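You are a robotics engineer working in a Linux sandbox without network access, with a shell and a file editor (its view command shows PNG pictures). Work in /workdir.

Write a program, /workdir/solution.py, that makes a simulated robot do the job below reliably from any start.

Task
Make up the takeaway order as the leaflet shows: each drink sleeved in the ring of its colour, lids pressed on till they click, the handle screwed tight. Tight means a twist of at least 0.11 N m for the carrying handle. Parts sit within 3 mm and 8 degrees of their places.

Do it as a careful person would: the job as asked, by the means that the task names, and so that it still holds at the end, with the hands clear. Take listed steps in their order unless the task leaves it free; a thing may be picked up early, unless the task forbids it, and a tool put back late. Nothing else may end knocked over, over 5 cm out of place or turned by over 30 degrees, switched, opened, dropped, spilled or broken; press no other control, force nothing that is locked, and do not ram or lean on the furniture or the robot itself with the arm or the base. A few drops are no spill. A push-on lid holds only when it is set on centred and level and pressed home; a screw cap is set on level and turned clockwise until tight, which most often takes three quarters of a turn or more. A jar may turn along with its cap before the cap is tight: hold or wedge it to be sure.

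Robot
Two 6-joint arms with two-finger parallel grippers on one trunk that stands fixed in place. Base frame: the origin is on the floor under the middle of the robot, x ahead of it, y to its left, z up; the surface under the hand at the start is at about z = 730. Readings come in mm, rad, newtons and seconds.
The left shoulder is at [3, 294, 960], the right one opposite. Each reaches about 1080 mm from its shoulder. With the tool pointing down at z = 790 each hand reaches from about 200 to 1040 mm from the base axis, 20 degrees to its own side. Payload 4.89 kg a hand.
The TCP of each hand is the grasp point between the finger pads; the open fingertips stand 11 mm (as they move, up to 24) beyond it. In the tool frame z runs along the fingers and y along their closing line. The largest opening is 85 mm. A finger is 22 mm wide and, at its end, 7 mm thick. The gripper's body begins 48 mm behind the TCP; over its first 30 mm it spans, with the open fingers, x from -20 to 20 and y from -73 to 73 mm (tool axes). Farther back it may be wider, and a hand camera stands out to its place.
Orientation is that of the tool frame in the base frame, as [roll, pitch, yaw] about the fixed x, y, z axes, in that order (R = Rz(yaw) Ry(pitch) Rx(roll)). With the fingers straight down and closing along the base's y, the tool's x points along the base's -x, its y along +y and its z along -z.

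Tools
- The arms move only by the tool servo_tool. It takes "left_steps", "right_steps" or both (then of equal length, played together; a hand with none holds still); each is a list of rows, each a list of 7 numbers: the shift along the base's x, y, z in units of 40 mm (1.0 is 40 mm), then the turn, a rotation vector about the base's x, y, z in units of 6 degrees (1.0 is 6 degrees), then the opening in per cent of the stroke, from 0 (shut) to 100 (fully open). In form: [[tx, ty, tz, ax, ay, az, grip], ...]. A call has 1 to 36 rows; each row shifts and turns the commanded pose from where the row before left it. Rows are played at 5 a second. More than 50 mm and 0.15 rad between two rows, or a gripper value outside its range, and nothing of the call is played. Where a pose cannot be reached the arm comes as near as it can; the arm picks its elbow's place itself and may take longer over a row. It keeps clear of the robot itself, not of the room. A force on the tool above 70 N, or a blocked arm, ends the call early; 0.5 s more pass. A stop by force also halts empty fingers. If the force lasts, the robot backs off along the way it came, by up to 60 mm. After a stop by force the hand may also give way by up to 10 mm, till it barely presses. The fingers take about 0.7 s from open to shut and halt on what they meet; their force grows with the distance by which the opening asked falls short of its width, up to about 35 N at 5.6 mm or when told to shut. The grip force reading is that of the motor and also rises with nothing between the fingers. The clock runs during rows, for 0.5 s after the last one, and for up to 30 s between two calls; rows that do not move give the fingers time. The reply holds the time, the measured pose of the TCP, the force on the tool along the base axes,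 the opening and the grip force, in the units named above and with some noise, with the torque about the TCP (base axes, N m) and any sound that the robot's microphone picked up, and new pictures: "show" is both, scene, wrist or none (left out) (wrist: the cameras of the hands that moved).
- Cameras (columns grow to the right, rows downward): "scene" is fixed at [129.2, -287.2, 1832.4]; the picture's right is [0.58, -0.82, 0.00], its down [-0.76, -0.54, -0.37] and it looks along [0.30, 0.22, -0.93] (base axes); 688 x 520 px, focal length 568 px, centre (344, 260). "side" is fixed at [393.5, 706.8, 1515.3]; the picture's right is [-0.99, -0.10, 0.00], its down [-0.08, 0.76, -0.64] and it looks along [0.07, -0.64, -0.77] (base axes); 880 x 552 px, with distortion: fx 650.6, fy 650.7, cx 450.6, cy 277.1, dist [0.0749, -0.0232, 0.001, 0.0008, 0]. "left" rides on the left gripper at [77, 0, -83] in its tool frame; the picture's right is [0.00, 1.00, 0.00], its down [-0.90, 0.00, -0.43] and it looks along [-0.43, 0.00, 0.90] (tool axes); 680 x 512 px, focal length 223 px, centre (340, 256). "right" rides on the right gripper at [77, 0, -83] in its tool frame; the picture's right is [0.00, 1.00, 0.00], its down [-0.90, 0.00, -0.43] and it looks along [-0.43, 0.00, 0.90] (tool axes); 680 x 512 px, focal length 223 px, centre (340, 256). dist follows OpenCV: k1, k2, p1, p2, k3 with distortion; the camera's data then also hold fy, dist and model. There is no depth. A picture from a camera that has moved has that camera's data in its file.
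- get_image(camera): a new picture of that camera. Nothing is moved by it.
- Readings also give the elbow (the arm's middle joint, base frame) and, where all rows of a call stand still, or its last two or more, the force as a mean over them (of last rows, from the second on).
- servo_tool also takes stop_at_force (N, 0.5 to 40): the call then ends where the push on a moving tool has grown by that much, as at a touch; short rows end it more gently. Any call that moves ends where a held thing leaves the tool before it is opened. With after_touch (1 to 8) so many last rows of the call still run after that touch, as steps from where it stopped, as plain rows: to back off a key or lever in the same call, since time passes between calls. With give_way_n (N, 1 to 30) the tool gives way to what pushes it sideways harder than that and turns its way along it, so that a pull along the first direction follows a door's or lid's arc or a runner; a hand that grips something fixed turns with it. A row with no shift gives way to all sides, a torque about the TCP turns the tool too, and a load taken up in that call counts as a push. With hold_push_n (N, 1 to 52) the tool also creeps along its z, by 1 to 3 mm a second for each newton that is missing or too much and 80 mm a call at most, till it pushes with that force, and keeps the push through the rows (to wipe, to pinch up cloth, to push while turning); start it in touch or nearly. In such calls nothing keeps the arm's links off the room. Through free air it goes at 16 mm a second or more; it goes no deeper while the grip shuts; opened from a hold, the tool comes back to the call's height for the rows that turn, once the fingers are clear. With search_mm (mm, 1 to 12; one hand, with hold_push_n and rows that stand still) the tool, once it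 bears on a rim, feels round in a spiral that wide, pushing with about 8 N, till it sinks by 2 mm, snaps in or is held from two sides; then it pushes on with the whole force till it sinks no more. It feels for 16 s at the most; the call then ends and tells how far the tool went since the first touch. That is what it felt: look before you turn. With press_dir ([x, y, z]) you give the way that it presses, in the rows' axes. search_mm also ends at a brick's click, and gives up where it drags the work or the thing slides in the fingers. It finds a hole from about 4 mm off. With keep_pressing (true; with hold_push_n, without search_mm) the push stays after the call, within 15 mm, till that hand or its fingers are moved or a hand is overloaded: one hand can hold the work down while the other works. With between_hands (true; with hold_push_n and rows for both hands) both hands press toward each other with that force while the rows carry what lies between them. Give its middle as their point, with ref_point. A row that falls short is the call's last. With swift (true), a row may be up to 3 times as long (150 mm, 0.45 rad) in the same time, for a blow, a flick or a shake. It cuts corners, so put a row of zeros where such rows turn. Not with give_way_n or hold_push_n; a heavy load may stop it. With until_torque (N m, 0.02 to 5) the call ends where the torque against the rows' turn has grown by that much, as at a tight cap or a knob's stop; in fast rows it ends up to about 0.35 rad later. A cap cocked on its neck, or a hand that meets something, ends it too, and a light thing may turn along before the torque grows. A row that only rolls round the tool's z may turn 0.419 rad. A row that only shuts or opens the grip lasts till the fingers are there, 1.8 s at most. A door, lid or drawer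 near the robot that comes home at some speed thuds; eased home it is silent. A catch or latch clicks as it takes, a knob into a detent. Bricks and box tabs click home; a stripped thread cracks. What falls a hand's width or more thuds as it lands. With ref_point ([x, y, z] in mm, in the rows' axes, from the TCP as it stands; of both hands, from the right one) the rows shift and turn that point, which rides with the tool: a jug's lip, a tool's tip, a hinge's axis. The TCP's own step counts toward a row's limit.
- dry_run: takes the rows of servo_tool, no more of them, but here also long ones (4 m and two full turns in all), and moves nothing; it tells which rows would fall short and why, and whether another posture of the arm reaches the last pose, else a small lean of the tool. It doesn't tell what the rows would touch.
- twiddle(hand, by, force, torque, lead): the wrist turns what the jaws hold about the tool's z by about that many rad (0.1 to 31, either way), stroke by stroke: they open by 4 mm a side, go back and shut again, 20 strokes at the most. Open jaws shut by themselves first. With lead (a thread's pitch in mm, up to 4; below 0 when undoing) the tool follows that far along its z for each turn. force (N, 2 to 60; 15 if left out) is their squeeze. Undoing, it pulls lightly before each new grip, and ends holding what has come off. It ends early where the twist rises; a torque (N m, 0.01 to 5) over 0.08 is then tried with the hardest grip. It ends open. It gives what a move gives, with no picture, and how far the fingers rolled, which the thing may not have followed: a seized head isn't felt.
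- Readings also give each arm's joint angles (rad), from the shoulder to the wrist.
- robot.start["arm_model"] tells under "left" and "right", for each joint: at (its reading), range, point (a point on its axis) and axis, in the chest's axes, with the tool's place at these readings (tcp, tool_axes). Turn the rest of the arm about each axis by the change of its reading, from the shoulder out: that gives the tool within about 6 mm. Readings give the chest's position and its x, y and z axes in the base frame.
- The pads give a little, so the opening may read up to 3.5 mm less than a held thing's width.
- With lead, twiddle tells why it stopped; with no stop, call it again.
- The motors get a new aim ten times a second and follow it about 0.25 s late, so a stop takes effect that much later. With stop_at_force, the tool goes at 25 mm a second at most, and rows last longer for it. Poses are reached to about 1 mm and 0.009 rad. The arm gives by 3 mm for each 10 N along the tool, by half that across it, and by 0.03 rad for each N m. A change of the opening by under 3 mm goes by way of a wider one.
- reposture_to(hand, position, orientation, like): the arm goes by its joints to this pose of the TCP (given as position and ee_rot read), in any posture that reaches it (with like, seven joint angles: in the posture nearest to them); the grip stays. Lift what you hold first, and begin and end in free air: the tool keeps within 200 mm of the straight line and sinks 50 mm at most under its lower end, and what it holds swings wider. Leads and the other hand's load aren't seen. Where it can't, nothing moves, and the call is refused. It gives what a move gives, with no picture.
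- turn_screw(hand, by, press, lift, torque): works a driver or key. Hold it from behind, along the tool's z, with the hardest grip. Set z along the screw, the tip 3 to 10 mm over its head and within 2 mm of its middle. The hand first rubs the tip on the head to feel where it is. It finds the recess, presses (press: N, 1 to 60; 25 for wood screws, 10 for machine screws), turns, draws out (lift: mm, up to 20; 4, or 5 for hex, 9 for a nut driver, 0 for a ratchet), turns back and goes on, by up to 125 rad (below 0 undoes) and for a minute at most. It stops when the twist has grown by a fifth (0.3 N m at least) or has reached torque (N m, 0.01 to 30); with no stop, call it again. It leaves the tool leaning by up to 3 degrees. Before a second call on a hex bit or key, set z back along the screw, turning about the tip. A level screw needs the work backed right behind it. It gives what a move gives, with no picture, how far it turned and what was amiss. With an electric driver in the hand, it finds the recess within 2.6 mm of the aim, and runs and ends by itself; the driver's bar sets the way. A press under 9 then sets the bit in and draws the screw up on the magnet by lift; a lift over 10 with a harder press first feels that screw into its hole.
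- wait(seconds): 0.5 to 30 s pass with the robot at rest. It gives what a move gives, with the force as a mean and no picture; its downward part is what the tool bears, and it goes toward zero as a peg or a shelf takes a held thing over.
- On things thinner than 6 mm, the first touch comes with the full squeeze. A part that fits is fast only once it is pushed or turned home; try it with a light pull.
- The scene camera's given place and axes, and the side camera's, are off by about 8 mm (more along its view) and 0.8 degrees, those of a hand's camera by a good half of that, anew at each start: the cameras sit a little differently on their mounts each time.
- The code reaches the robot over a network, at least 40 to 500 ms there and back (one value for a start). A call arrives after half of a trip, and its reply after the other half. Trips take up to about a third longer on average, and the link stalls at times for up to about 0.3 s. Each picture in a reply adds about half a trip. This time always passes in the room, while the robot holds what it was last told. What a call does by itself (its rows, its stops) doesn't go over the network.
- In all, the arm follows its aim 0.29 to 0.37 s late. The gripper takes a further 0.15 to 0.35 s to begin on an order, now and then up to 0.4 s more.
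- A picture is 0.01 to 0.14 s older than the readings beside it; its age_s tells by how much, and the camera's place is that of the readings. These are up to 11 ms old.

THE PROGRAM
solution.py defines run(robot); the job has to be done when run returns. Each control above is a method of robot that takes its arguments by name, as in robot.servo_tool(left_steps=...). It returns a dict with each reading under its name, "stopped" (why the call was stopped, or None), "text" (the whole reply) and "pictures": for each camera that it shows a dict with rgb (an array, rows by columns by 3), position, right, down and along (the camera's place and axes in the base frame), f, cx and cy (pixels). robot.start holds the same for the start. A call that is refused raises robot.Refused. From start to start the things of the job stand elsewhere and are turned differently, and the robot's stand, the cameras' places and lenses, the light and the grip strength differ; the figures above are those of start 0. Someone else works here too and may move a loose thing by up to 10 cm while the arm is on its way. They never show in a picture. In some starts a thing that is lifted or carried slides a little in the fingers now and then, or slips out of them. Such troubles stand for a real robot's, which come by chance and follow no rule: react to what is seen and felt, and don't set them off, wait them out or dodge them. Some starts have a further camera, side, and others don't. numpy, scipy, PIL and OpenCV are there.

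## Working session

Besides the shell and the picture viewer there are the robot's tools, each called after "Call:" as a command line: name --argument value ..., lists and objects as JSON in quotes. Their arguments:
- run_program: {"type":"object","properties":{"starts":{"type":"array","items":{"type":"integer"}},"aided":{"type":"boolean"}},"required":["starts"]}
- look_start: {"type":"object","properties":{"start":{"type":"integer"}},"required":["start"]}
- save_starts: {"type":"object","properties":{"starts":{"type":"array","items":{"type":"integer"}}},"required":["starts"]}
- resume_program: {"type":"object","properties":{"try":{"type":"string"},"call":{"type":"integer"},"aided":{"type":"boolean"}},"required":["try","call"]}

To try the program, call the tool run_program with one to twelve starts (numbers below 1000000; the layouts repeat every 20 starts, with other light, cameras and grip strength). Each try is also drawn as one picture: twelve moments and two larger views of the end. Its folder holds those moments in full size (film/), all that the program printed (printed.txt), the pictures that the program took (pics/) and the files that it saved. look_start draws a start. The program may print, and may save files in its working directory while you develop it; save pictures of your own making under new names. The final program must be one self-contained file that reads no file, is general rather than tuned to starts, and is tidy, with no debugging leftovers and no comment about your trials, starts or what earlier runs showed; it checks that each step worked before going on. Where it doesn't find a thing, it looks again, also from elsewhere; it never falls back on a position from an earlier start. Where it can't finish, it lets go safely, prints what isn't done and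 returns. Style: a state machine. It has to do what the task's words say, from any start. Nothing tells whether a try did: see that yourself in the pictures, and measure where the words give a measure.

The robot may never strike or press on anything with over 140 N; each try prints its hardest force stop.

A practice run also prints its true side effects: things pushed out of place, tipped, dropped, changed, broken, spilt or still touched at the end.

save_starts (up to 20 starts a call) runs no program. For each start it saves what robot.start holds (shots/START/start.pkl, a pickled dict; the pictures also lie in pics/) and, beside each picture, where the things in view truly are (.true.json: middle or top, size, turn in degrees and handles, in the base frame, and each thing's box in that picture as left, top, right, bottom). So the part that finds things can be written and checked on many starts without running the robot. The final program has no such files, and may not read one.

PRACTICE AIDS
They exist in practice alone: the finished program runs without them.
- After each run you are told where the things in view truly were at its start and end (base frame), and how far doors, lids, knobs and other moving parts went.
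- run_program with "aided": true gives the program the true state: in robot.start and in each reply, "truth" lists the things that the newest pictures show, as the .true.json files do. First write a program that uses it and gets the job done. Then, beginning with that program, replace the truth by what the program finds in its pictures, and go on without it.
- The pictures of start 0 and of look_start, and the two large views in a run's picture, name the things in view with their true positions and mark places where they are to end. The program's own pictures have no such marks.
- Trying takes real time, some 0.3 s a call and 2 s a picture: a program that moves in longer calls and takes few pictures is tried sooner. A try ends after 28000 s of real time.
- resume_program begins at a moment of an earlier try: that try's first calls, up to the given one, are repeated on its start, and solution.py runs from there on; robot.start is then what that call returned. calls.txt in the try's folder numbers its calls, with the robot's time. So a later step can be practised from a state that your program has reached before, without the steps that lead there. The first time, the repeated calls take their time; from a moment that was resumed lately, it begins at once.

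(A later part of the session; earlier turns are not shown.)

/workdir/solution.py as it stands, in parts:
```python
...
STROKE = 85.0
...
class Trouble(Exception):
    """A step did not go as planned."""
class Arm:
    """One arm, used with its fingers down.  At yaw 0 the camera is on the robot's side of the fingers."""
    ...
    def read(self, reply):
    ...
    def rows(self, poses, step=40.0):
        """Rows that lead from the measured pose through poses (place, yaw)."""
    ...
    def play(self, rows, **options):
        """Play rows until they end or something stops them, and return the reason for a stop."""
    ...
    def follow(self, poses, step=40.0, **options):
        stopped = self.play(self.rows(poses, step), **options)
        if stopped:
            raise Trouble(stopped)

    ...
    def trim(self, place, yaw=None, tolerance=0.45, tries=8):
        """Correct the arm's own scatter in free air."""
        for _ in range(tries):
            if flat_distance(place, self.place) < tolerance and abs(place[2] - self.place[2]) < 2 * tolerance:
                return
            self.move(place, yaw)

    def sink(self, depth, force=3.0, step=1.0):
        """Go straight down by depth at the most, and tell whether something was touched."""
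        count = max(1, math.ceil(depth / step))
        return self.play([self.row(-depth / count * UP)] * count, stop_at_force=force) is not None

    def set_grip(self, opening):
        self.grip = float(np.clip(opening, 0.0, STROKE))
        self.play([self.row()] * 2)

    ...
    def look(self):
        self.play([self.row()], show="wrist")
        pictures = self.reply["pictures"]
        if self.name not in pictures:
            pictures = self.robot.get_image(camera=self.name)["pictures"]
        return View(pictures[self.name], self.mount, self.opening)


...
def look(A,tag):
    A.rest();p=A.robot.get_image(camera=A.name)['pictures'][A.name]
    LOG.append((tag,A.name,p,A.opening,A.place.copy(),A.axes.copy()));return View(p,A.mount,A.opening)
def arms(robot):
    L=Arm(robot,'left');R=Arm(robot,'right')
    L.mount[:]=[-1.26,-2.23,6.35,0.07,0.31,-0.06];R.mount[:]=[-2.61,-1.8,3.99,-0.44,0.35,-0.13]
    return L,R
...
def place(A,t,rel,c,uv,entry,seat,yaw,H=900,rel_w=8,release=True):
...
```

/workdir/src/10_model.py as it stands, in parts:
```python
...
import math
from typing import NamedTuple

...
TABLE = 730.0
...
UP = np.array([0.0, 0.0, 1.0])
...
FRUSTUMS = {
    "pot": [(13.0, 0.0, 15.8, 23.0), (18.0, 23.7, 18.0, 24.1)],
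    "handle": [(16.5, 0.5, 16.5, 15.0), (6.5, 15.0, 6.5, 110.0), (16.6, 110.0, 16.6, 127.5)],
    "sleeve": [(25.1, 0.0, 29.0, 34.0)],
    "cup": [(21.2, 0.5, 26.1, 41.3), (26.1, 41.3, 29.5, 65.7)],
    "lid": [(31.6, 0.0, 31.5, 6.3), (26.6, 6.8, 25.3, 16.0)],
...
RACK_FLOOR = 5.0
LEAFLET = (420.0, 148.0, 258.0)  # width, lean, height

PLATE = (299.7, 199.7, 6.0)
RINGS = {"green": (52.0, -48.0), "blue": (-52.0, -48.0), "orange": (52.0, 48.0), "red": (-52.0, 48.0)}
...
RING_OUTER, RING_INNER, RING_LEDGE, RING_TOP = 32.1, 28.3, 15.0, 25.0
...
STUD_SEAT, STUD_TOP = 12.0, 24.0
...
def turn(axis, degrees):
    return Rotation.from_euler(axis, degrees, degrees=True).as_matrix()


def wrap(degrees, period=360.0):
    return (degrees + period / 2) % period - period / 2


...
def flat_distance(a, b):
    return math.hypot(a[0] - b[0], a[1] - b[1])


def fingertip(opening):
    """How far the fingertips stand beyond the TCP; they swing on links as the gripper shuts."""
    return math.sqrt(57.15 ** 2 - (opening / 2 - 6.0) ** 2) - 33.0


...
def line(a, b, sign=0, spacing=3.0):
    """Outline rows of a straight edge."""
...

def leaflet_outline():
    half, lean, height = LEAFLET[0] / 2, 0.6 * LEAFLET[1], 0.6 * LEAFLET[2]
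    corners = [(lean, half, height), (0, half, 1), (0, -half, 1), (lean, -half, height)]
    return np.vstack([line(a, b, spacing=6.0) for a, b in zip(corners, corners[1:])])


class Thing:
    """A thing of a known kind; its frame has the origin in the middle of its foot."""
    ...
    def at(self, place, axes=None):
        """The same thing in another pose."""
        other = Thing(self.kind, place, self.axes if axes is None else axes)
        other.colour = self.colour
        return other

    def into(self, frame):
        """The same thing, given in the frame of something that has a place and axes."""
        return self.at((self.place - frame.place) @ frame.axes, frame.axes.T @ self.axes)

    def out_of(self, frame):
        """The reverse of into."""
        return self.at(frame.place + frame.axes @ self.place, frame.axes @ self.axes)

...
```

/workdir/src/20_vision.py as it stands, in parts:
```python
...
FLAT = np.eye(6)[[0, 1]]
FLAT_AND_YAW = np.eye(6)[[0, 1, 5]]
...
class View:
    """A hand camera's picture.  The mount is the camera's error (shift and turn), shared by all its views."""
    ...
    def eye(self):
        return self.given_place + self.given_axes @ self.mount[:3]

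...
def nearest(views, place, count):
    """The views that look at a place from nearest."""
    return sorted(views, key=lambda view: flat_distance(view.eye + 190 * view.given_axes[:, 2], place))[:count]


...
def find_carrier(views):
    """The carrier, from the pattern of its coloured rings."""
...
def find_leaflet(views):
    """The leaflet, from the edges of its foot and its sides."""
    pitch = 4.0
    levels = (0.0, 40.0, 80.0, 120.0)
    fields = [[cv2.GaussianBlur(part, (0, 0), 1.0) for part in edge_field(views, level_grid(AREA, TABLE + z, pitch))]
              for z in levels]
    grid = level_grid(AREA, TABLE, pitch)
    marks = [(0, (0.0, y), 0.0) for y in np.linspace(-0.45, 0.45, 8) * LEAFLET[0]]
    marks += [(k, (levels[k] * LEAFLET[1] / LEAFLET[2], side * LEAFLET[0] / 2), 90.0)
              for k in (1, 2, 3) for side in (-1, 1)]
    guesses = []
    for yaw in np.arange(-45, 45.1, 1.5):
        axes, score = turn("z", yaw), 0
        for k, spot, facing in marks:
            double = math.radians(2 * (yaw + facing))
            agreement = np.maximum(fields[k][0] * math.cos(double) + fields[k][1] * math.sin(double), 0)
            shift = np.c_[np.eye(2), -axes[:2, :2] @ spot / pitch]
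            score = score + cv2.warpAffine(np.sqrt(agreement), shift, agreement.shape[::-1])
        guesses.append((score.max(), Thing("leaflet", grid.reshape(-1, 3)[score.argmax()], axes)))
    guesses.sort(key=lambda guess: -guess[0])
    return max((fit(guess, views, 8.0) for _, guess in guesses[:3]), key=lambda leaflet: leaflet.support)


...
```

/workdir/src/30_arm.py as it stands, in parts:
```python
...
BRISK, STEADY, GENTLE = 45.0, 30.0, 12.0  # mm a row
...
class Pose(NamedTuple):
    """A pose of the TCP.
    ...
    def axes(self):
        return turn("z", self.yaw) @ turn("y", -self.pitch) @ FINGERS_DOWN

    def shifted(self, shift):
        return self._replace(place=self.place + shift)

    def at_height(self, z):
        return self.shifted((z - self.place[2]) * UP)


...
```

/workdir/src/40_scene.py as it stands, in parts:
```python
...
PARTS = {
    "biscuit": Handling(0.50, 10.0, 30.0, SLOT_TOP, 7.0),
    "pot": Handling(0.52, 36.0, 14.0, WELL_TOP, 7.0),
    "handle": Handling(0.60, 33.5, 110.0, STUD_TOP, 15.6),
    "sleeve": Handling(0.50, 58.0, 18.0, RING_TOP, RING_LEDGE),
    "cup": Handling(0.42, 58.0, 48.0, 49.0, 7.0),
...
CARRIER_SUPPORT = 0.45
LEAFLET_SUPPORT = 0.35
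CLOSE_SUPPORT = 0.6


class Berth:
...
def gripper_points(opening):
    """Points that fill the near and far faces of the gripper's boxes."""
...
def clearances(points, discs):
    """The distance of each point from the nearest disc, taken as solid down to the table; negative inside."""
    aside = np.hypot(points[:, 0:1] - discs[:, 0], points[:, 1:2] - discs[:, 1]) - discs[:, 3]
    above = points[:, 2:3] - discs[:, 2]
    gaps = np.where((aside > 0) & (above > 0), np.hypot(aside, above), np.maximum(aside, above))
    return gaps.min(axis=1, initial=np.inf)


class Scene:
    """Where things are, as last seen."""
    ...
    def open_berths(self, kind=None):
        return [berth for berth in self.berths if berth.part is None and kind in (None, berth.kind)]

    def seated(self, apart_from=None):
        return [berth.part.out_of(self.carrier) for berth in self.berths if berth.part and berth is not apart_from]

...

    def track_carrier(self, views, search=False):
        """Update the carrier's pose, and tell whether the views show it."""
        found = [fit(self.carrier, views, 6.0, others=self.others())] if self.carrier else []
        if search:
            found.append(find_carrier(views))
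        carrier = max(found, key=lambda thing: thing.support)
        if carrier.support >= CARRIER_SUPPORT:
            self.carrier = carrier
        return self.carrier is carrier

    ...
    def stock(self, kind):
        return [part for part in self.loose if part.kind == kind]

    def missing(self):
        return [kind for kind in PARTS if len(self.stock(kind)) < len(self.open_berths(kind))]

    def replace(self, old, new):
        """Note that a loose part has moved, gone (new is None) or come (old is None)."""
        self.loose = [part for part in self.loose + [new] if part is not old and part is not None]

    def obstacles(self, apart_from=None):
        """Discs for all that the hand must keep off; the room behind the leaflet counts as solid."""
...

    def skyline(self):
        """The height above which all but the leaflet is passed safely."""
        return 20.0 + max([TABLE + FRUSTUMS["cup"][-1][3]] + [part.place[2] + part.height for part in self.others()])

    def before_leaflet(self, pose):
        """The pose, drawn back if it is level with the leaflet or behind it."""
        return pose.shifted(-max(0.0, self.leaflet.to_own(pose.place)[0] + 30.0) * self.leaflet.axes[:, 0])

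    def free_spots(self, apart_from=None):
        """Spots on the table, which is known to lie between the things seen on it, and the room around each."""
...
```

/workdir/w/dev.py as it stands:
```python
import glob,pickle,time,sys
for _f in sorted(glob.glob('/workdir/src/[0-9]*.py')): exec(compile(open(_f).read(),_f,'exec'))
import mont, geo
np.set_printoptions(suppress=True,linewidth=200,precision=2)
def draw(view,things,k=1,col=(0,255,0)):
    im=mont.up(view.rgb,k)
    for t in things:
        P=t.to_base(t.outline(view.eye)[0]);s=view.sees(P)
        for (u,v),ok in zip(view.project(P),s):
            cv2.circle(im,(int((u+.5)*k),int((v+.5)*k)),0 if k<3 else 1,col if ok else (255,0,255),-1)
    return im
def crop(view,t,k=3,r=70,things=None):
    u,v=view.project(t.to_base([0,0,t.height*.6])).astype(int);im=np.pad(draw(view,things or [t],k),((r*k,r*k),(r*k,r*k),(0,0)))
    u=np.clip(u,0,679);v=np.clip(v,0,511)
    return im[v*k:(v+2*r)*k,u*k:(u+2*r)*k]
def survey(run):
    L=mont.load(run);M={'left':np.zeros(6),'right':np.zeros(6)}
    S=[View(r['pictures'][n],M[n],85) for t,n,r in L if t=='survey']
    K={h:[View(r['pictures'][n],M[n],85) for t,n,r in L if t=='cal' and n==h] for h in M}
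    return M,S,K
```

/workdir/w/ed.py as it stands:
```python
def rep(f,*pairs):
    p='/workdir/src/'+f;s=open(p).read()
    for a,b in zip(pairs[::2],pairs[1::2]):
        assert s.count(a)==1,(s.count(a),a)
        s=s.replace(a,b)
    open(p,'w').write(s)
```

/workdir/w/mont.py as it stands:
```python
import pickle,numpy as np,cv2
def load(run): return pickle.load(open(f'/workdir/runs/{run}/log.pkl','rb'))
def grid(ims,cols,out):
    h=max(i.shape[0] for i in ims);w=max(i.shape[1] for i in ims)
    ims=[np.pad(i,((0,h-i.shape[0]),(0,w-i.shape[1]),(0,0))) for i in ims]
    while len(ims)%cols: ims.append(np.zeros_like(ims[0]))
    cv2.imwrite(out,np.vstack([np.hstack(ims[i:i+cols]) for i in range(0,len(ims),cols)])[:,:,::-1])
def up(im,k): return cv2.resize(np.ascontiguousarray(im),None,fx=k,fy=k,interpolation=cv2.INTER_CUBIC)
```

View /workdir/w/a.png

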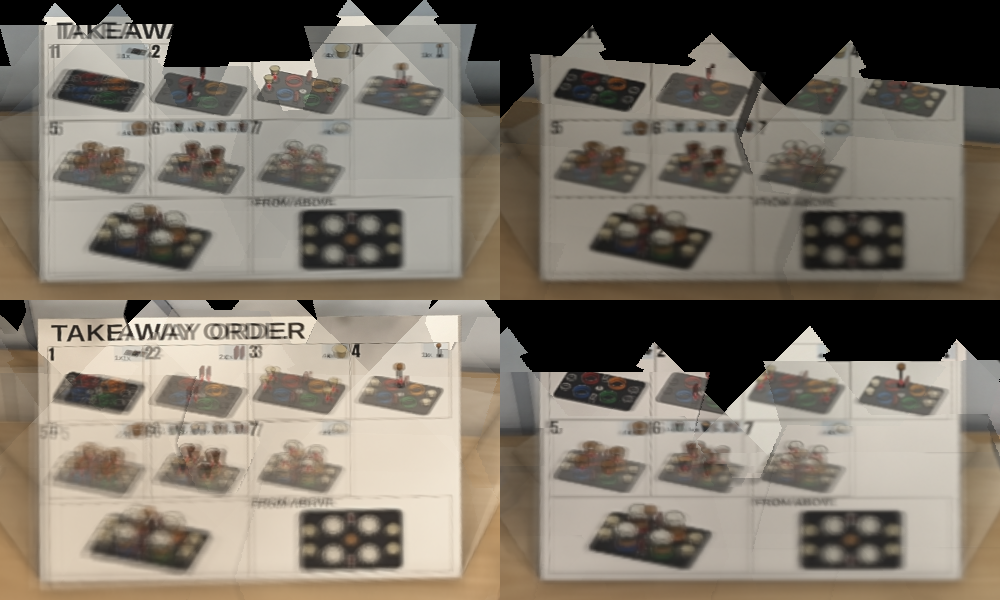

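```bash
cd /workdir/w && python3 - <<'E'
from ed import rep
rep('10_model.py','''LEAFLET = (420.0, 148.0, 258.0)  # width, lean, height
''','''LEAFLET = (420.0, 148.0, 258.0)  # width, lean, height
LEAFLET_PLAN = (-50.5, -152.5, 11.0, 71.0)  # left, right, bottom and top of its dark picture from above
''','''def leaflet_outline():
    half, lean, height = LEAFLET[0] / 2, 0.6 * LEAFLET[1], 0.6 * LEAFLET[2]
    corners = [(lean, half, height), (0, half, 1), (0, -half, 1), (lean, -half, height)]
    return np.vstack([line(a, b, spacing=6.0) for a, b in zip(corners, corners[1:])])
''','''def leaflet_outline():
    half, (left, right, bottom, top) = LEAFLET[0] / 2, LEAFLET_PLAN
    rim = [(half, 150.0), (half, 1.0), (-half, 1.0), (-half, 150.0)]
    plan = [(left, top), (left, bottom), (right, bottom), (right, top), (left, top)]
    paths = [[(z * LEAFLET[1] / LEAFLET[2], y, z) for y, z in path] for path in (rim, plan)]
    return np.vstack([line(a, b, spacing=6.0) for path in paths for a, b in zip(path, path[1:])])
''')
rep('20_vision.py','''    """The leaflet, from the edges of its foot and its sides."""
    pitch = 4.0
    levels = (0.0, 40.0, 80.0, 120.0)
''','''    """The leaflet, from the edges of its foot, its sides and its dark picture."""
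    pitch = 4.0
    left, right, bottom, top = LEAFLET_PLAN
    levels = (0.0, bottom, (bottom + top) / 2, top, 120.0)
''','''    marks = [(0, (0.0, y), 0.0) for y in np.linspace(-0.45, 0.45, 8) * LEAFLET[0]]
    marks += [(k, (levels[k] * LEAFLET[1] / LEAFLET[2], side * LEAFLET[0] / 2), 90.0)
              for k in (1, 2, 3) for side in (-1, 1)]
''','''    marks = [(0, y, 0.0) for y in np.linspace(-0.45, 0.45, 5) * LEAFLET[0]]
    marks += [(k, side * LEAFLET[0] / 2, 90.0) for k in (2, 3, 4) for side in (-1, 1)]
    marks += [(k, y, 0.0) for k in (1, 3) for y in np.linspace(left, right, 5)[1:-1]]
    marks += [(2, left, 90.0), (2, right, 90.0)]
''','''        for k, spot, facing in marks:''','''        for k, y, facing in marks:''',
'''-axes[:2, :2] @ spot / pitch]
            score = score + cv2.warpAffine(np.sqrt''','''-axes[:2, :2] @ (levels[k] * LEAFLET[1] / LEAFLET[2], y) / pitch]
            score = score + cv2.warpAffine(np.sqrt''')
E
cat > t7.py <<'E'
from dev import *
CAL=pickle.load(open('cals.pkl','rb'));ims=[]
for s in range(20,30):
    M,S,K=survey(f'006_start{s}');m,cp,ca,lp,la=CAL[s]
    for h in M: M[h][:]=m[h]
    l=find_leaflet(S);print(s,l.place,'%.1f %.2f'%(l.yaw,l.support),lp)
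E
python3 t7.py
cat > ../src/50_plan.py <<'E'
# ---------------------------------------------------------------------------------------------------------------------
# Planning
# ---------------------------------------------------------------------------------------------------------------------

APPROACH_GAP, RELEASE_GAP, SQUEEZE = 18.0, 8.0, 7.0  # openings, as against a part's width
LEAST_REACH = 8.0
AMPLE_ROOM = 14.0
YAW_RANGE = 160.0


class Move(NamedTuple):
    """One part's journey in one hand: to its berth, or to a spot on the table from where it can be taken there."""

    arm: Arm
    part: Thing
    berth: Berth
    spot: Optional[np.ndarray] = None


def gripped(kind, pitch=0.0):
    """A part in the tool frame, as it is held when it is taken standing with the hand pitched."""
    part, handling = Thing(kind, np.zeros(3), turn("z", 90.0)), PARTS[kind]
    overlap = (part.height - handling.tip) / 2
    pose = Pose((handling.tip + overlap) * UP, 0.0, pitch)
    return part.into(pose.shifted((overlap - fingertip(handling.width)) * pose.axes[:, 2]))


def holding(held, foot, yaw):
    """The pose in which a part, given in the tool frame, stands upright with its foot there."""
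    pose = Pose(foot, yaw, math.degrees(math.atan2(-held.axes[0, 2], -held.axes[2, 2])))
    return pose.shifted(-pose.axes @ held.place)


def cruising(pose, held, skyline):
    """The pose, raised so that the fingers and what they hold pass over everything."""
    hang = fingertip(0.0) if held is None else held.place[2]
    return pose.at_height(skyline + hang)


def spare_reach(scene, arm, kind, foot):
    """The arm's spare reach as it holds a part upright over a place."""
    held = gripped(kind)
    pose = holding(held, foot, 0.0)
    return arm.spare_reach(cruising(pose, held, scene.skyline(kind)))


def best_pose(scene, arm, held, target, gap):
    """The pose that holds a part as the target stands and leaves the hand most room, or None if none is in reach."""
    heading = arm.heading(target.place)
    if target.kind == "biscuit":
        swings = [wrap(target.yaw + side - heading) for side in (-90.0, 90.0)]
    else:
        swings = np.arange(-YAW_RANGE, YAW_RANGE + 1, 5.0)
    discs = scene.obstacles(apart_from=target)
    discs = discs[np.linalg.norm(discs[:, :2] - target.place[:2], axis=1) < 200.0]
    points = gripper_points(PARTS[target.kind].width + gap)
    rated = []
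    for swing in swings:
        pose = holding(held, target.place, heading + swing)
        reach = arm.spare_reach(cruising(pose, held, scene.skyline(target.kind)))
        if abs(swing) <= YAW_RANGE and reach >= LEAST_REACH - 4.0:
            room = clearances(points @ pose.axes.T + pose.place, discs).min()
            rated.append((min(room, AMPLE_ROOM) + 0.1 * min(room, 3 * AMPLE_ROOM) - abs(swing) / 60, pose))
    return max(rated, key=lambda entry: entry[0])[1] if rated else None


def best_grasp(scene, arm, part):
    """The pose in which to take a part; the hand is pitched only as far as its reach demands."""
    for pitch in np.arange(0.0, 31.0, 5.0):
        pose = best_pose(scene, arm, gripped(part.kind, pitch), part, APPROACH_GAP)
        if pose:
            return pose
    raise Trouble(f"a {part.kind} is out of reach")


def best_spot(scene, arms, part):
    """A free spot on the table, near a part, over which all these arms can hold it."""
    spots, rooms = scene.free_spots(apart_from=part)
    scores = np.minimum(rooms, 70.0) - 0.03 * np.linalg.norm(spots - part.place, axis=1)
    for index in np.argsort(-scores):
        reach = min(spare_reach(scene, arm, part.kind, spots[index]) for arm in arms)
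        if rooms[index] > part.radius + 8.0 and reach >= 2 * LEAST_REACH:
            return spots[index]
    raise Trouble("there is no free spot on the table")


def next_move(scene, arms, last_arm):
    """A move for the leaflet's first unfinished step."""
    kind = scene.open_berths()[0].kind
    parts, berths = scene.stock(kind), scene.open_berths(kind)
    to_part = np.array([[spare_reach(scene, arm, kind, part.place) for part in parts] for arm in arms])
    to_berth = np.array([[spare_reach(scene, arm, kind, scene.goal(berth).place) for berth in berths] for arm in arms])
    to_both = np.minimum(to_part[:, :, None], to_berth[:, None, :])
    costs = np.array([[flat_distance(part.place, scene.goal(berth).place) + 1e6 * (part.colour != berth.colour)
                       for berth in berths] for part in parts]) + 1e3 * (to_both.max(axis=0) < LEAST_REACH)
    pairs = list(zip(*linear_sum_assignment(costs)))
    p, b = min(pairs, key=lambda pair: costs[pair] + 300.0 * (arms[to_both[:, pair[0], pair[1]].argmax()] is not last_arm))
    if to_both[:, p, b].max() >= LEAST_REACH:
        return Move(arms[to_both[:, p, b].argmax()], parts[p], berths[b])
    first, second = arms[to_part[:, p].argmax()], arms[to_berth[:, b].argmax()]
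    return Move(first, parts[p], berths[b], best_spot(scene, (first, second), parts[p]))


E
cat > ../src/60_job.py <<'E'
# ---------------------------------------------------------------------------------------------------------------------
# The job
# ---------------------------------------------------------------------------------------------------------------------

OVERHEAD = TABLE + 300.0
SURVEY_STOPS = [(460.0, 150.0), (660.0, 150.0), (850.0, 150.0), (850.0, -150.0), (660.0, -150.0), (460.0, -150.0)]
SURVEY_VARIANTS = [(0.0, 0.0), (-60.0, 25.0), (-30.0, -25.0)]  # shift along x, yaw
NUDGES = [(0.0, 0.0), (0.0, 0.0), (2.5, 0.0), (-2.5, 0.0), (0.0, 1.5), (0.0, -1.5), (5.0, 0.0), (-5.0, 0.0)]
PLACE_TOLERANCE, TILT_TOLERANCE = 3.0, 8.0
SNUG_TORQUE, TIGHT_TORQUE = 0.15, 0.25  # N m
MOST_TROUBLES = 7  # in a row


class Job:
    """The state machine.  Each state is a method that returns the next state; a Trouble leads to recover."""

    def __init__(self, robot):
        self.arms = [Arm(robot, "left"), Arm(robot, "right")]
        self.arm = self.arms[0]
        self.scene = Scene()
        self.views = []
        self.surveys = self.troubles = 0
        self.calibrated = False
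        self.move = self.grasp = self.held = None

    def run(self):
        state = self.survey
        while state:
            try:
                state = state()
            except Trouble as trouble:
                print(f"In {state.__name__}: {trouble}")
                self.troubles += 1
                state = self.recover if self.troubles <= MOST_TROUBLES else self.finish

    # Looking round ---------------------------------------------------------------------------------------------------

    def survey(self):
        """Take pictures of the whole table with both hands, from other places each time."""
        shift, yaw = SURVEY_VARIANTS[self.surveys % len(SURVEY_VARIANTS)]
        self.surveys += 1
        self.views = []
        for arm in self.arms:
            arm.grip = STROKE
            self.rise(arm)
        for x, y in SURVEY_STOPS:
            stops = {arm: Pose(np.array([x + shift, y + 300.0 * arm.side, OVERHEAD]), yaw) for arm in self.arms}
            stopped = play({arm: arm.rows([stop]) for arm, stop in stops.items()})
            if stopped:
                raise Trouble(stopped)
            self.views += [arm.look() for arm in self.arms]
        return self.take_stock if self.calibrated else self.calibrate

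    def calibrate(self):
        """Find each hand camera's error from close pictures of the carrier."""
        carrier = find_carrier(self.views)
        if carrier.support < CARRIER_SUPPORT / 2:
            raise Trouble("the carrier is not in sight")
        for arm in self.arms:
            self.use(arm)
            centre, close = carrier.place + 70.0 * UP, []
            arm.follow([Pose(centre, 70.0 * arm.side).at_height(OVERHEAD - 50.0)])
            for yaw in (70.0, -20.0, -110.0):
                arm.follow([Pose(centre, yaw * arm.side)], STEADY)
                close.append(arm.look())
            arm.follow([arm.pose.at_height(OVERHEAD - 50.0)])
            arm.mount[:] = 0.0
            far = nearest([view for view in self.views if view.mount is arm.mount], carrier.place, 2)
            carrier = calibrate(carrier, close + far)
            if carrier.support < CLOSE_SUPPORT:
                arm.mount[:] = 0.0
                raise Trouble(f"the {arm.name} camera's pictures of the carrier disagree")
        self.scene.carrier, self.calibrated = carrier, True
        return self.take_stock

    def take_stock(self):
        scene = self.scene
        if not (scene.track_carrier(self.views) or scene.track_carrier(self.views, search=True)):
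            raise Trouble("the carrier is not in sight")
        leaflet = find_leaflet(self.views)
        if leaflet.support < LEAFLET_SUPPORT:
            raise Trouble("the leaflet is not in sight")
        scene.leaflet = leaflet
        scene.take_stock(self.views)
        if scene.missing():
            raise Trouble(f"not in sight: {', '.join(scene.missing())}")
        return self.choose

    # Taking a part ---------------------------------------------------------------------------------------------------

    def choose(self):
        if not self.scene.open_berths():
            return self.inspect
        self.move = next_move(self.scene, self.arms, self.arm)
        self.use(self.move.arm)
        return self.approach

    def approach(self):
        """Go over the part and see that it still is where it was."""
        arm, scene, part = self.arm, self.scene, self.move.part
        grasp = best_grasp(scene, arm, part)
        arm.grip = PARTS[part.kind].width + APPROACH_GAP
        self.travel(grasp.at_height(max(grasp.place[2] + 45.0, TABLE + 100.0)))
        seen = fit(part, [arm.look()], 8.0, others=scene.others(part))
        if seen.support < CLOSE_SUPPORT:
            raise Trouble(f"the {part.kind} is not where it was")
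        scene.replace(part, seen)
        self.move = self.move._replace(part=seen)
        if flat_distance(seen.place, part.place) > 4.0:
            return self.approach
        self.grasp = holding(gripped(part.kind, grasp.pitch), seen.place, grasp.yaw + wrap(seen.yaw - part.yaw))
        return self.take

    def take(self):
        arm, part, grasp = self.arm, self.move.part, self.grasp
        width = PARTS[part.kind].width
        if part.kind == "lid":  # It is held by its dome, with the fingertips on its shoulder to press it home.
            arm.set_grip(width + 4.0)
            arm.follow([grasp.shifted(13.0 * UP)], GENTLE, stop_at_force=5.0)
            arm.trim(grasp.shifted(13.0 * UP))
            arm.sink(18.0, force=2.5)
            if arm.place[2] > grasp.place[2] + 5.0:
                raise Trouble("the fingers met the lid's top")
        else:
            arm.follow([grasp], GENTLE, stop_at_force=5.0)
            arm.trim(grasp, tolerance=0.7)
        arm.set_grip(width - SQUEEZE)
        if abs(arm.opening - width) > 3.0:
            raise Trouble(f"the fingers missed the {part.kind}")
        self.held = gripped(part.kind, arm.pose.pitch)
        self.held.place = part.into(arm).place * [1, 0, 1]
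        self.held.colour = part.colour
        self.scene.replace(part, None)
        arm.follow([grasp.shifted(30.0 * UP)], GENTLE)
        return self.carry if self.move.spot is None else self.set_down

    def set_down(self):
        """Stand the held part on the table, to be taken again."""
        arm, scene = self.arm, self.scene
        target = self.move.part.at(self.move.spot)
        pose = best_pose(scene, arm, self.held, target, RELEASE_GAP)
        if pose is None:
            raise Trouble("the free spot is out of reach")
        self.travel(cruising(pose, self.held, scene.skyline()))
        self.check_hold(arm.look())
        pose = holding(self.held, target.place + 25.0 * UP, pose.yaw)
        arm.follow([pose], GENTLE, stop_at_force=5.0)
        arm.trim(pose)
        arm.sink(32.0)
        part = self.held.out_of(arm)
        scene.replace(None, target.at((*part.place[:2], target.place[2])))
        self.let_go()
        return self.choose

    # Putting it in ---------------------------------------------------------------------------------------------------

    def carry(self):
        """Bring the part over its berth and see that the carrier still is where it was."""
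        arm, scene = self.arm, self.scene
        goal = scene.goal(self.move.berth)
        pose = best_pose(scene, arm, self.held, goal, RELEASE_GAP)
        if pose is None:
            raise Trouble("the carrier is out of this arm's reach")
        self.travel(cruising(pose, self.held, scene.skyline()))
        view = arm.look()
        if not scene.track_carrier([view], screen=self.held.out_of(arm)):
            raise Trouble("the carrier is not where it was")
        self.check_hold(view)
        return self.insert

    def insert(self):
        """Lower the part into its berth; where it lands on the rim, look again and then try beside."""
        arm, scene, berth = self.arm, self.scene, self.move.berth
        yaw, drop = arm.pose.yaw, PARTS[berth.kind].entry - PARTS[berth.kind].seat
        for nudge in NUDGES:
            arm.follow([holding(self.held, scene.goal(berth).place + (drop + 14.0) * UP, yaw)], STEADY)
            view = arm.look()
            scene.track_carrier([view], screen=self.held.out_of(arm))
            self.check_hold(view)
            goal = scene.goal(berth).place
            above = holding(self.held, goal + turn("z", yaw) @ [*nudge, drop + 3.0], yaw)
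            arm.follow([above], GENTLE)
            arm.trim(above)
            arm.heard = ""
            arm.sink(drop + 9.0)
            if self.held.out_of(arm).place[2] < goal[2] + 3.5:
                return {"lid": self.press, "handle": self.screw}.get(berth.kind, self.release)
        raise Trouble(f"the {berth.kind} does not go in")

    def press(self):
        arm = self.arm
        for _ in range(2):
            arm.sink(8.0, force=12.0)
            if "snap" in arm.heard or "click" in arm.heard:
                return self.release
        raise Trouble("the lid did not click")

    def screw(self):
        """Turn the handle clockwise, stroke by stroke, until a fresh grip can turn it no farther."""
        arm, scene = self.arm, self.scene
        heading = arm.heading(arm.place)
        snug = False
        for _ in range(9):
            start, foot = arm.pose.yaw, self.held.out_of(arm).place
            step, end = (1.0, start - 35.0) if snug else (6.0, heading - YAW_RANGE)
            poses = [holding(self.held, foot, yaw) for yaw in np.arange(start, end - step, -step)]
            stopped = arm.play(arm.rows(poses), hold_push_n=4.0, until_torque=TIGHT_TORQUE if snug else SNUG_TORQUE)
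            if stopped and "torque" not in stopped:
                raise Trouble(stopped)
            if stopped and snug:
                return self.release
            snug = bool(stopped)
            height = self.held.out_of(arm).place[2]
            arm.set_grip(arm.opening + RELEASE_GAP)
            self.held = gripped("handle")
            scene.track_carrier([arm.look()], screen=self.held.out_of(arm))
            fresh = holding(self.held, np.array([*scene.carrier.place[:2], height]), heading + YAW_RANGE)
            arm.follow([fresh._replace(yaw=arm.pose.yaw), fresh])
            arm.trim(fresh)
            arm.set_grip(0.0)
        raise Trouble("the handle does not get tight")

    def release(self):
        self.let_go()
        return self.verify

    def verify(self):
        """See that the part sits in its berth, if need be from a second place."""
        arm, scene, berth = self.arm, self.scene, self.move.berth
        views = []
        for _ in range(2):
            views.append(arm.look())
            part = scene.sight(berth, views)
            if scene.sits(berth, part):
                berth.part = part.into(scene.carrier)
                self.troubles = 0
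                return self.choose
            arm.follow([cruising(arm.pose, None, scene.skyline() + 40.0)], STEADY)
        raise Trouble(f"the {berth.kind} does not sit in its place")

    # Ending ----------------------------------------------------------------------------------------------------------

    def inspect(self):
        return self.finish

    def recover(self):
        """Put down what is still in the hand, and look at everything anew."""
        arm = self.arm
        if self.held and arm.opening > arm.grip + 2.5:
            arm.follow([cruising(arm.pose, self.held, self.scene.skyline())], GENTLE)
            self.move = self.move._replace(spot=self.move.part.place)
            self.set_down()
        elif arm.grip < STROKE:
            self.let_go()
        for arm in self.arms:
            self.park(arm)
        return self.survey

    def finish(self):
        try:
            self.recover()
        except Trouble as trouble:
            print(f"In finish: {trouble}")
        undone = [berth.name for berth in self.scene.open_berths()]
        print(f"Not done: {'; '.join(undone)}" if undone else "The order is made up.")

    # Motions that the states share -----------------------------------------------------------------------------------

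    def use(self, arm):
        self.arm = arm
        for other in self.arms:
            if other is not arm:
                self.park(other)

    def rise(self, arm):
        """Bring an empty hand up overhead, by way of the front of the leaflet if that is known."""
        pose, poses = arm.pose, []
        if pose.place[2] > OVERHEAD - 5.0:
            return
        if self.scene.leaflet:
            pose = pose.at_height(max(pose.place[2], cruising(pose, None, self.scene.skyline()).place[2]))
            poses = [pose, self.scene.before_leaflet(pose)]
            pose = poses[-1]
        pose = pose.at_height(OVERHEAD)
        outward = turn("z", arm.heading(pose.place))[:, 0]
        arm.follow(poses + [pose.shifted(min(0.0, arm.spare_reach(pose) - 30.0) * outward)])

    def park(self, arm):
        rest = Pose(np.array([380.0, 500.0 * arm.side, OVERHEAD]))
        if np.linalg.norm(arm.place - rest.place) > 10.0:
            self.rise(arm)
            arm.follow([rest])

    def travel(self, goal):
        """Go up, across in front of the leaflet, and down to a pose."""
        arm, scene = self.arm, self.scene
        level = cruising(goal, self.held, scene.skyline()).place[2]
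        start, end = (pose.at_height(max(level, pose.place[2])) for pose in (arm.pose, goal))
        arm.follow([start, scene.before_leaflet(start), scene.before_leaflet(end), end, goal],
                   STEADY if self.held else BRISK)

    def check_hold(self, view):
        """See whether the part has slid in the fingers, and note where it now is."""
        arm = self.arm
        if arm.opening < arm.grip + 2.5:
            raise Trouble(f"the {self.held.kind} has slipped out")
        if self.held.kind == "biscuit":
            return
        x, y, z = arm.axes.T
        expected = self.held.out_of(arm)
        seen = fit(expected, [view], 8.0, np.array([[*x, 0, 0, 0], [*z, 0, 0, 0], [*y, 0, 0, 0], [0, 0, 0, *y]]))
        slid = np.linalg.norm(seen.place - expected.place) > 2.0 or seen.axes[:, 2] @ expected.axes[:, 2] < 0.999
        if slid and seen.support > max(CLOSE_SUPPORT, fit(expected, [view], 0.0, FLAT).support + 0.08):
            self.held = seen.into(arm)
            self.held.place[1] = 0.0

    def let_go(self):
        arm = self.arm
        self.held = None
        arm.set_grip(arm.opening + RELEASE_GAP)
        arm.follow([arm.pose.shifted(45.0 * UP)], GENTLE)


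def run(robot):
    Job(robot).run()
E
python3 - <<'E'
from ed import rep
rep('10_model.py','import NamedTuple','import NamedTuple, Optional')
rep('40_scene.py','''    def skyline(self):
        """The height above which all but the leaflet is passed safely."""
        return 20.0 + max([TABLE + FRUSTUMS["cup"][-1][3]] + [part.place[2] + part.height for part in self.others()])
''','''    def skyline(self, carried=None):
        """The height at which all but the leaflet is passed safely, leaving out the kind that is to be carried."""
        tops = [part.place[2] + part.height for part in self.others() if part.kind != carried]
        return 20.0 + max(tops, default=TABLE + RING_TOP)
''','''    def track_carrier(self, views, search=False):
        """Update the carrier's pose, and tell whether the views show it."""
        found = [fit(self.carrier, views, 6.0, others=self.others())] if self.carrier else []
        if search:
            found.append(find_carrier(views))
        carrier = max(found, key=lambda thing: thing.support)
''','''    def sight(self, berth, views):
        """The part that the views show in a berth."""
        freedom = FLAT_AND_YAW if berth.kind == "biscuit" else np.eye(6)[:5]
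        goal = self.goal(berth)
        if berth.kind == "handle":
            goal.place[2] = TABLE + STUD_SEAT
        return fit(goal, views, 4.0, freedom, [part for part in self.seated(berth)
                                               if flat_distance(part.place, goal.place) > 10.0])

    def sits(self, berth, part):
        """Whether a part that was seen is in its berth."""
        own = part.into(self.carrier)
        seat = STUD_SEAT if berth.kind == "handle" else PARTS[berth.kind].seat
        return (part.support >= CLOSE_SUPPORT and flat_distance(own.place, berth.spot) < PLACE_TOLERANCE
                and abs(own.place[2] - seat) < PLACE_TOLERANCE and max(own.tilt, abs(own.yaw)) < TILT_TOLERANCE)

    def track_carrier(self, views, screen=None, search=False):
        """Update the carrier's pose, and tell whether the views show it."""
        others = self.others() + ([screen] if screen else [])
        carrier = fit(find_carrier(views) if search else self.carrier, views, 6.0, others=others)
''','''CLOSE_SUPPORT = 0.6
''','''CLOSE_SUPPORT = 0.6
PLACE_TOLERANCE, TILT_TOLERANCE = 3.0, 8.0
''')
rep('60_job.py','PLACE_TOLERANCE, TILT_TOLERANCE = 3.0, 8.0\n','')
E
cat > dbg.py <<'E'


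# ---- development overlay
import pickle, sys, time, traceback
np.set_printoptions(suppress=True,linewidth=200,precision=1)
D={'n':0,'job':None,'log':[],'t':0}
def P(*a):
    with open('out.txt','a') as f: _print('[%d %.0f]'%(D['n'],D['t']),*a,file=f)
_print=print
def print(*a):
    P('PRINT',*a);_print(*[str(x)[:110] for x in a])
def T(t): return None if t is None else (t.kind,t.place.copy(),t.axes.copy(),t.colour,t.support)
def S(t): return '%s%s %s yaw %.1f tilt %.1f sup %.2f'%(t.kind,'/'+t.colour if t.colour else '',t.place,t.yaw,t.tilt,t.support)
class Rob:
    def __init__(s,r): s.r=r;s.start=r.start;s.Refused=r.Refused
    def __getattr__(s,name):
        def f(**k):
            r=getattr(s.r,name)(**k);D['n']+=1;D['t']=r.get('clock',D['t'])
            if r.get('heard'): P('   heard',r['heard'])
            if r.get('stopped'):
                h='left' if 'left_steps' in k else 'right'
                P('   stop',r['stopped'][11:75],np.array(r[h+'_position']),r[h+'_contact_force'],r[h+'_moment'],r[h+'_grip_width'])
            D['log'].append(('call',D['n'],{a:b for a,b in k.items() if 'steps' not in a},{a:b for a,b in r.items() if a not in('pictures','text')}))
            return r
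        return f
_vi=View.__init__
def vi(s,p,m,o): _vi(s,p,m,o);s.id=(D['n'],[a.name for a in D['job'].arms if a.mount is m][0],o)
View.__init__=vi
_fit=fit
def fit(thing,views,span=0.0,freedom=None,others=()):
    r=_fit(thing,views,span,freedom,others);who=sys._getframe(1).f_code.co_name
    if who in('approach','check_hold','sight','track_carrier','calibrate'):
        D['log'].append(('fit',D['n'],who,[v.id for v in views],T(thing),T(r),[T(o) for o in others]))
        j=D['job'];d=r.place-thing.place
        if who=='check_hold': d=d@j.arm.axes
        if who=='sight': d=r.into(j.scene.carrier).place-j.scene.berths[int(np.argmin([flat_distance(j.scene.goal(b).place,thing.place) for b in j.scene.berths]))].spot
        P('  ',who,S(r),'d',d,'w',j.arm.opening)
    return r
def wrapstate(name):
    g=getattr(Job,name)
    def f(s):
        sc=s.scene
        D['log'].append(('state',D['n'],name,dict(mounts={a.name:a.mount.copy() for a in s.arms},carrier=T(sc.carrier),leaflet=T(sc.leaflet),loose=[T(t) for t in sc.loose],seen=[T(t) for t in sc.seen],berths=[T(b.part) for b in sc.berths],held=T(s.held),arm=s.arm.name,grips=[a.grip for a in s.arms],views=[v.id for v in s.views],
            move=s.move and (T(s.move.part),sc.berths.index(s.move.berth),s.move.spot))))
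        try: r=g(s)
        finally:
            if name=='take_stock':
                if sc.leaflet: P('   ',S(sc.leaflet))
                P('   ',' '.join('%s%s%.2f'%(t.kind[:3],t.place[:2].astype(int),t.support) for t in sc.loose))
        a=s.arm
        if name=='calibrate': P('mounts',*[np.round(a.mount,2).tolist() for a in s.arms])
        elif name=='choose' and r.__name__=='approach': P('=====',a.name,S(s.move.part),'->',s.move.berth.name,s.move.spot)
        else: P(name,'done',a.place,'yaw %.0f pitch %.0f w'%a.pose[1:],a.opening,a.reply.get(a.name+'_grasp_force'),'foot %.1f'%(s.held.out_of(a).place[2]-TABLE) if s.held else '')
        return r
    f.__name__=name;setattr(Job,name,f)
for _n in 'survey calibrate take_stock choose approach take set_down carry insert press screw release verify inspect recover'.split(): wrapstate(_n)
_bp=best_pose
def best_pose(scene,arm,held,target,gap):
    p=_bp(scene,arm,held,target,gap)
    if p: P('   plan yaw %.0f pitch %.0f room %.1f reach %.0f'%(p.yaw,p.pitch,clearances(gripper_points(PARTS[target.kind].width+gap)@p.axes.T+p.place,scene.obstacles(target)).min(),arm.spare_reach(p)))
    return p
def run(robot):
    try:
        D['job']=Job(Rob(robot));D['job'].run()
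    except Exception: P(traceback.format_exc());raise
    finally: pickle.dump(D['log'],open('log.pkl','wb'))
E
cat > mk.sh <<'E'
cd /workdir; cat src/[0-9]*.py w/dbg.py "$@" > solution.py; python3 -c "import ast;ast.parse(open('solution.py').read())"
E
sh mk.sh; python3 -m pyflakes ../solution.py 2>&1 | head
```

```text
20 [813.17  -9.16 730.  ] -1.4 0.72 [813.85  -9.09 730.  ]
21 [848.18  61.51 730.  ] 5.7 0.80 [848.95  61.62 730.  ]
22 [917.94  17.23 730.  ] 9.1 0.77 [918.62  17.5  730.  ]
23 [736.48 -38.52 730.  ] 3.1 0.66 [737.02 -38.55 730.  ]
24 [794.73  13.26 730.  ] -0.1 0.68 [795.3   13.08 730.  ]
25 [775.49 151.34 730.  ] -4.3 0.68 [776.6  150.43 730.  ]
26 [838.02 -11.3  730.  ] 0.2 0.72 [838.5  -11.65 730.  ]
27 [898.23 -38.54 730.  ] -3.9 0.76 [898.81 -38.91 730.  ]
28 [718.09  19.38 730.  ] -3.8 0.62 [291.44 446.2  730.  ]
29 [909.68 -12.81 730.  ] -0.2 0.67 [910.26 -13.22 730.  ]
python3.13: No module named pyflakes
```

```bash
cd /workdir/w && python3 - <<'E'
from ed import rep
rep('50_plan.py','''    discs = discs[np.linalg.norm(discs[:, :2] - target.place[:2], axis=1) < 200.0]
''','''    distances = np.linalg.norm(discs[:, :2] - target.place[:2], axis=1)
    discs = discs[(distances > 10.0) & (distances < 200.0)]
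''','YAW_RANGE = 160.0','YAW_RANGE = 150.0')
E
sh mk.sh; cat > t8.py <<'E'
from dev import *
CAL=pickle.load(open('cals.pkl','rb'))
class R: pass
for s in (20,22,27,29):
    M,S,K=survey(f'006_start{s}');m,cp,ca,lp,la=CAL[s]
    for h in M: M[h][:]=m[h]
    sc=Scene();sc.carrier=Thing('carrier',cp,ca);sc.leaflet=find_leaflet(S);sc.take_stock(S)
    R.start=geo.start(s%20);arms=[Arm(R,'left'),Arm(R,'right')];last=arms[1];t0=time.time();print(s)
    def room(p,t,gap):
        d=sc.obstacles(t);d=d[np.linalg.norm(d[:,:2]-t.place[:2],axis=1)>10]
        return '%d/%d:%.0f'%(p.yaw,p.pitch,clearances(gripper_points(PARTS[t.kind].width+gap)@p.axes.T+p.place,d).min())
    while sc.open_berths():
        mv=next_move(sc,arms,last);last=mv.arm;g=best_grasp(sc,mv.arm,mv.part);a=room(g,mv.part,18);sc.replace(mv.part,None);h=gripped(mv.part.kind,g.pitch)
        t=sc.goal(mv.berth) if mv.spot is None else mv.part.at(mv.spot)
        p=best_pose(sc,mv.arm,h,t,8);print(mv.arm.name[0],mv.part.kind[:3],a,room(p,t,8),'' if mv.spot is None else mv.spot,end='|')
        if mv.spot is None: mv.berth.part=t.into(sc.carrier)
        else: sc.replace(None,t)
    print(time.time()-t0)
E
python3 t8.py
```

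```text
20
r bis -7/0:25 -3/0:13 |r bis -5/0:34 -3/0:13 |r pot 35/0:42 96/0:29 |r pot -55/0:19 50/0:13 |l pot -33/0:96 -107/0:30 |l pot 42/0:42 -60/0:11 |r han -8/0:94 21/0:78 |r sle -5/0:127 89/0:13 |r sle 4/0:44 85/0:13 |l sle -11/0:44 -93/0:13 |l sle 3/0:82 -90/0:12 |l cup 12/0:43 -92/0:12 |l cup -3/0:57 -93/0:13 |r cup -33/0:44 89/0:13 |r cup -25/0:65 88/0:13 |r lid -20/0:147 -14/0:19 |r lid -35/0:286 19/0:20 |l lid -2/0:98 9/0:19 |l lid 10/0:225 -28/0:20 |2.152312755584717
22
l bis -10/0:27 2/0:13 |l bis -9/0:44 2/0:13 |l pot 20/0:79 76/0:30 |r pot 81/0:42 104/0:30 |r pot 19/0:64 47/0:17 |l pot -4/15:45 -88/15:43 [935. 465. 730.]|l pot 21/0:41 -42/0:17 |r han -4/0:65 26/0:78 |r sle 3/0:41 91/0:13 |r sle 2/0:41 94/0:13 |l sle -6/0:50 -89/0:13 |l sle 28/0:125 -87/0:13 |l cup 2/0:44 -89/0:13 |l cup 6/0:83 -89/0:13 |r cup -39/0:43 94/0:13 |r cup 3/0:118 4/0:47 [ 620. -240.  730.]|l cup -40/0:46 -87/0:13 |l lid 9/0:126 12/0:19 |l lid 8/0:163 -14/0:20 |r lid 12/0:49 24/0:20 |r lid -9/0:253 -8/0:19 |2.486196279525757
27
r bis -8/0:27 -9/0:13 |r bis -10/0:96 -9/0:13 |r pot 23/0:44 64/0:30 |r pot -29/0:39 -53/0:16 |l pot -101/0:42 67/0:31 |l pot 90/0:30 -56/0:17 |r han -6/0:114 19/0:77 |r sle 22/0:35 79/0:13 |r sle -11/0:65 82/0:13 |l sle -2/0:44 -96/0:12 |l sle 32/0:46 -103/0:11 |l cup 1/0:55 -98/0:12 |l cup -2/0:109 -98/0:12 |r cup -79/0:44 82/0:13 |r cup -27/0:115 81/0:14 |r lid -1/0:106 17/0:20 |r lid -20/0:234 -20/0:19 |l lid -24/0:94 -23/0:19 |l lid 3/0:207 3/0:19 |2.1344199180603027
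29
l bis 9/0:26 0/0:13 |l bis 6/0:77 0/0:13 |l pot 4/0:34 -76/0:31 |l pot 15/0:43 47/0:17 |r pot 32/0:41 76/0:30 |r pot 32/0:45 -47/0:17 |r han 2/0:85 25/0:78 |r sle 21/0:98 93/0:12 |r sle 8/0:54 90/0:12 |l sle 0/0:56 -88/0:11 |l sle 14/0:42 -91/0:11 |l cup 2/0:98 -88/0:12 |r cup -13/0:68 93/0:12 |r cup -13/0:151 92/0:13 |l cup 2/15:52 2/15:70 [920. 330. 730.]|l cup 2/0:63 -88/0:12 |l lid -8/0:93 -18/0:20 |l lid 14/0:192 13/0:19 |r lid -4/0:64 -14/0:20 |r lid -7/0:217 23/0:20 |1.9940605163574219
```

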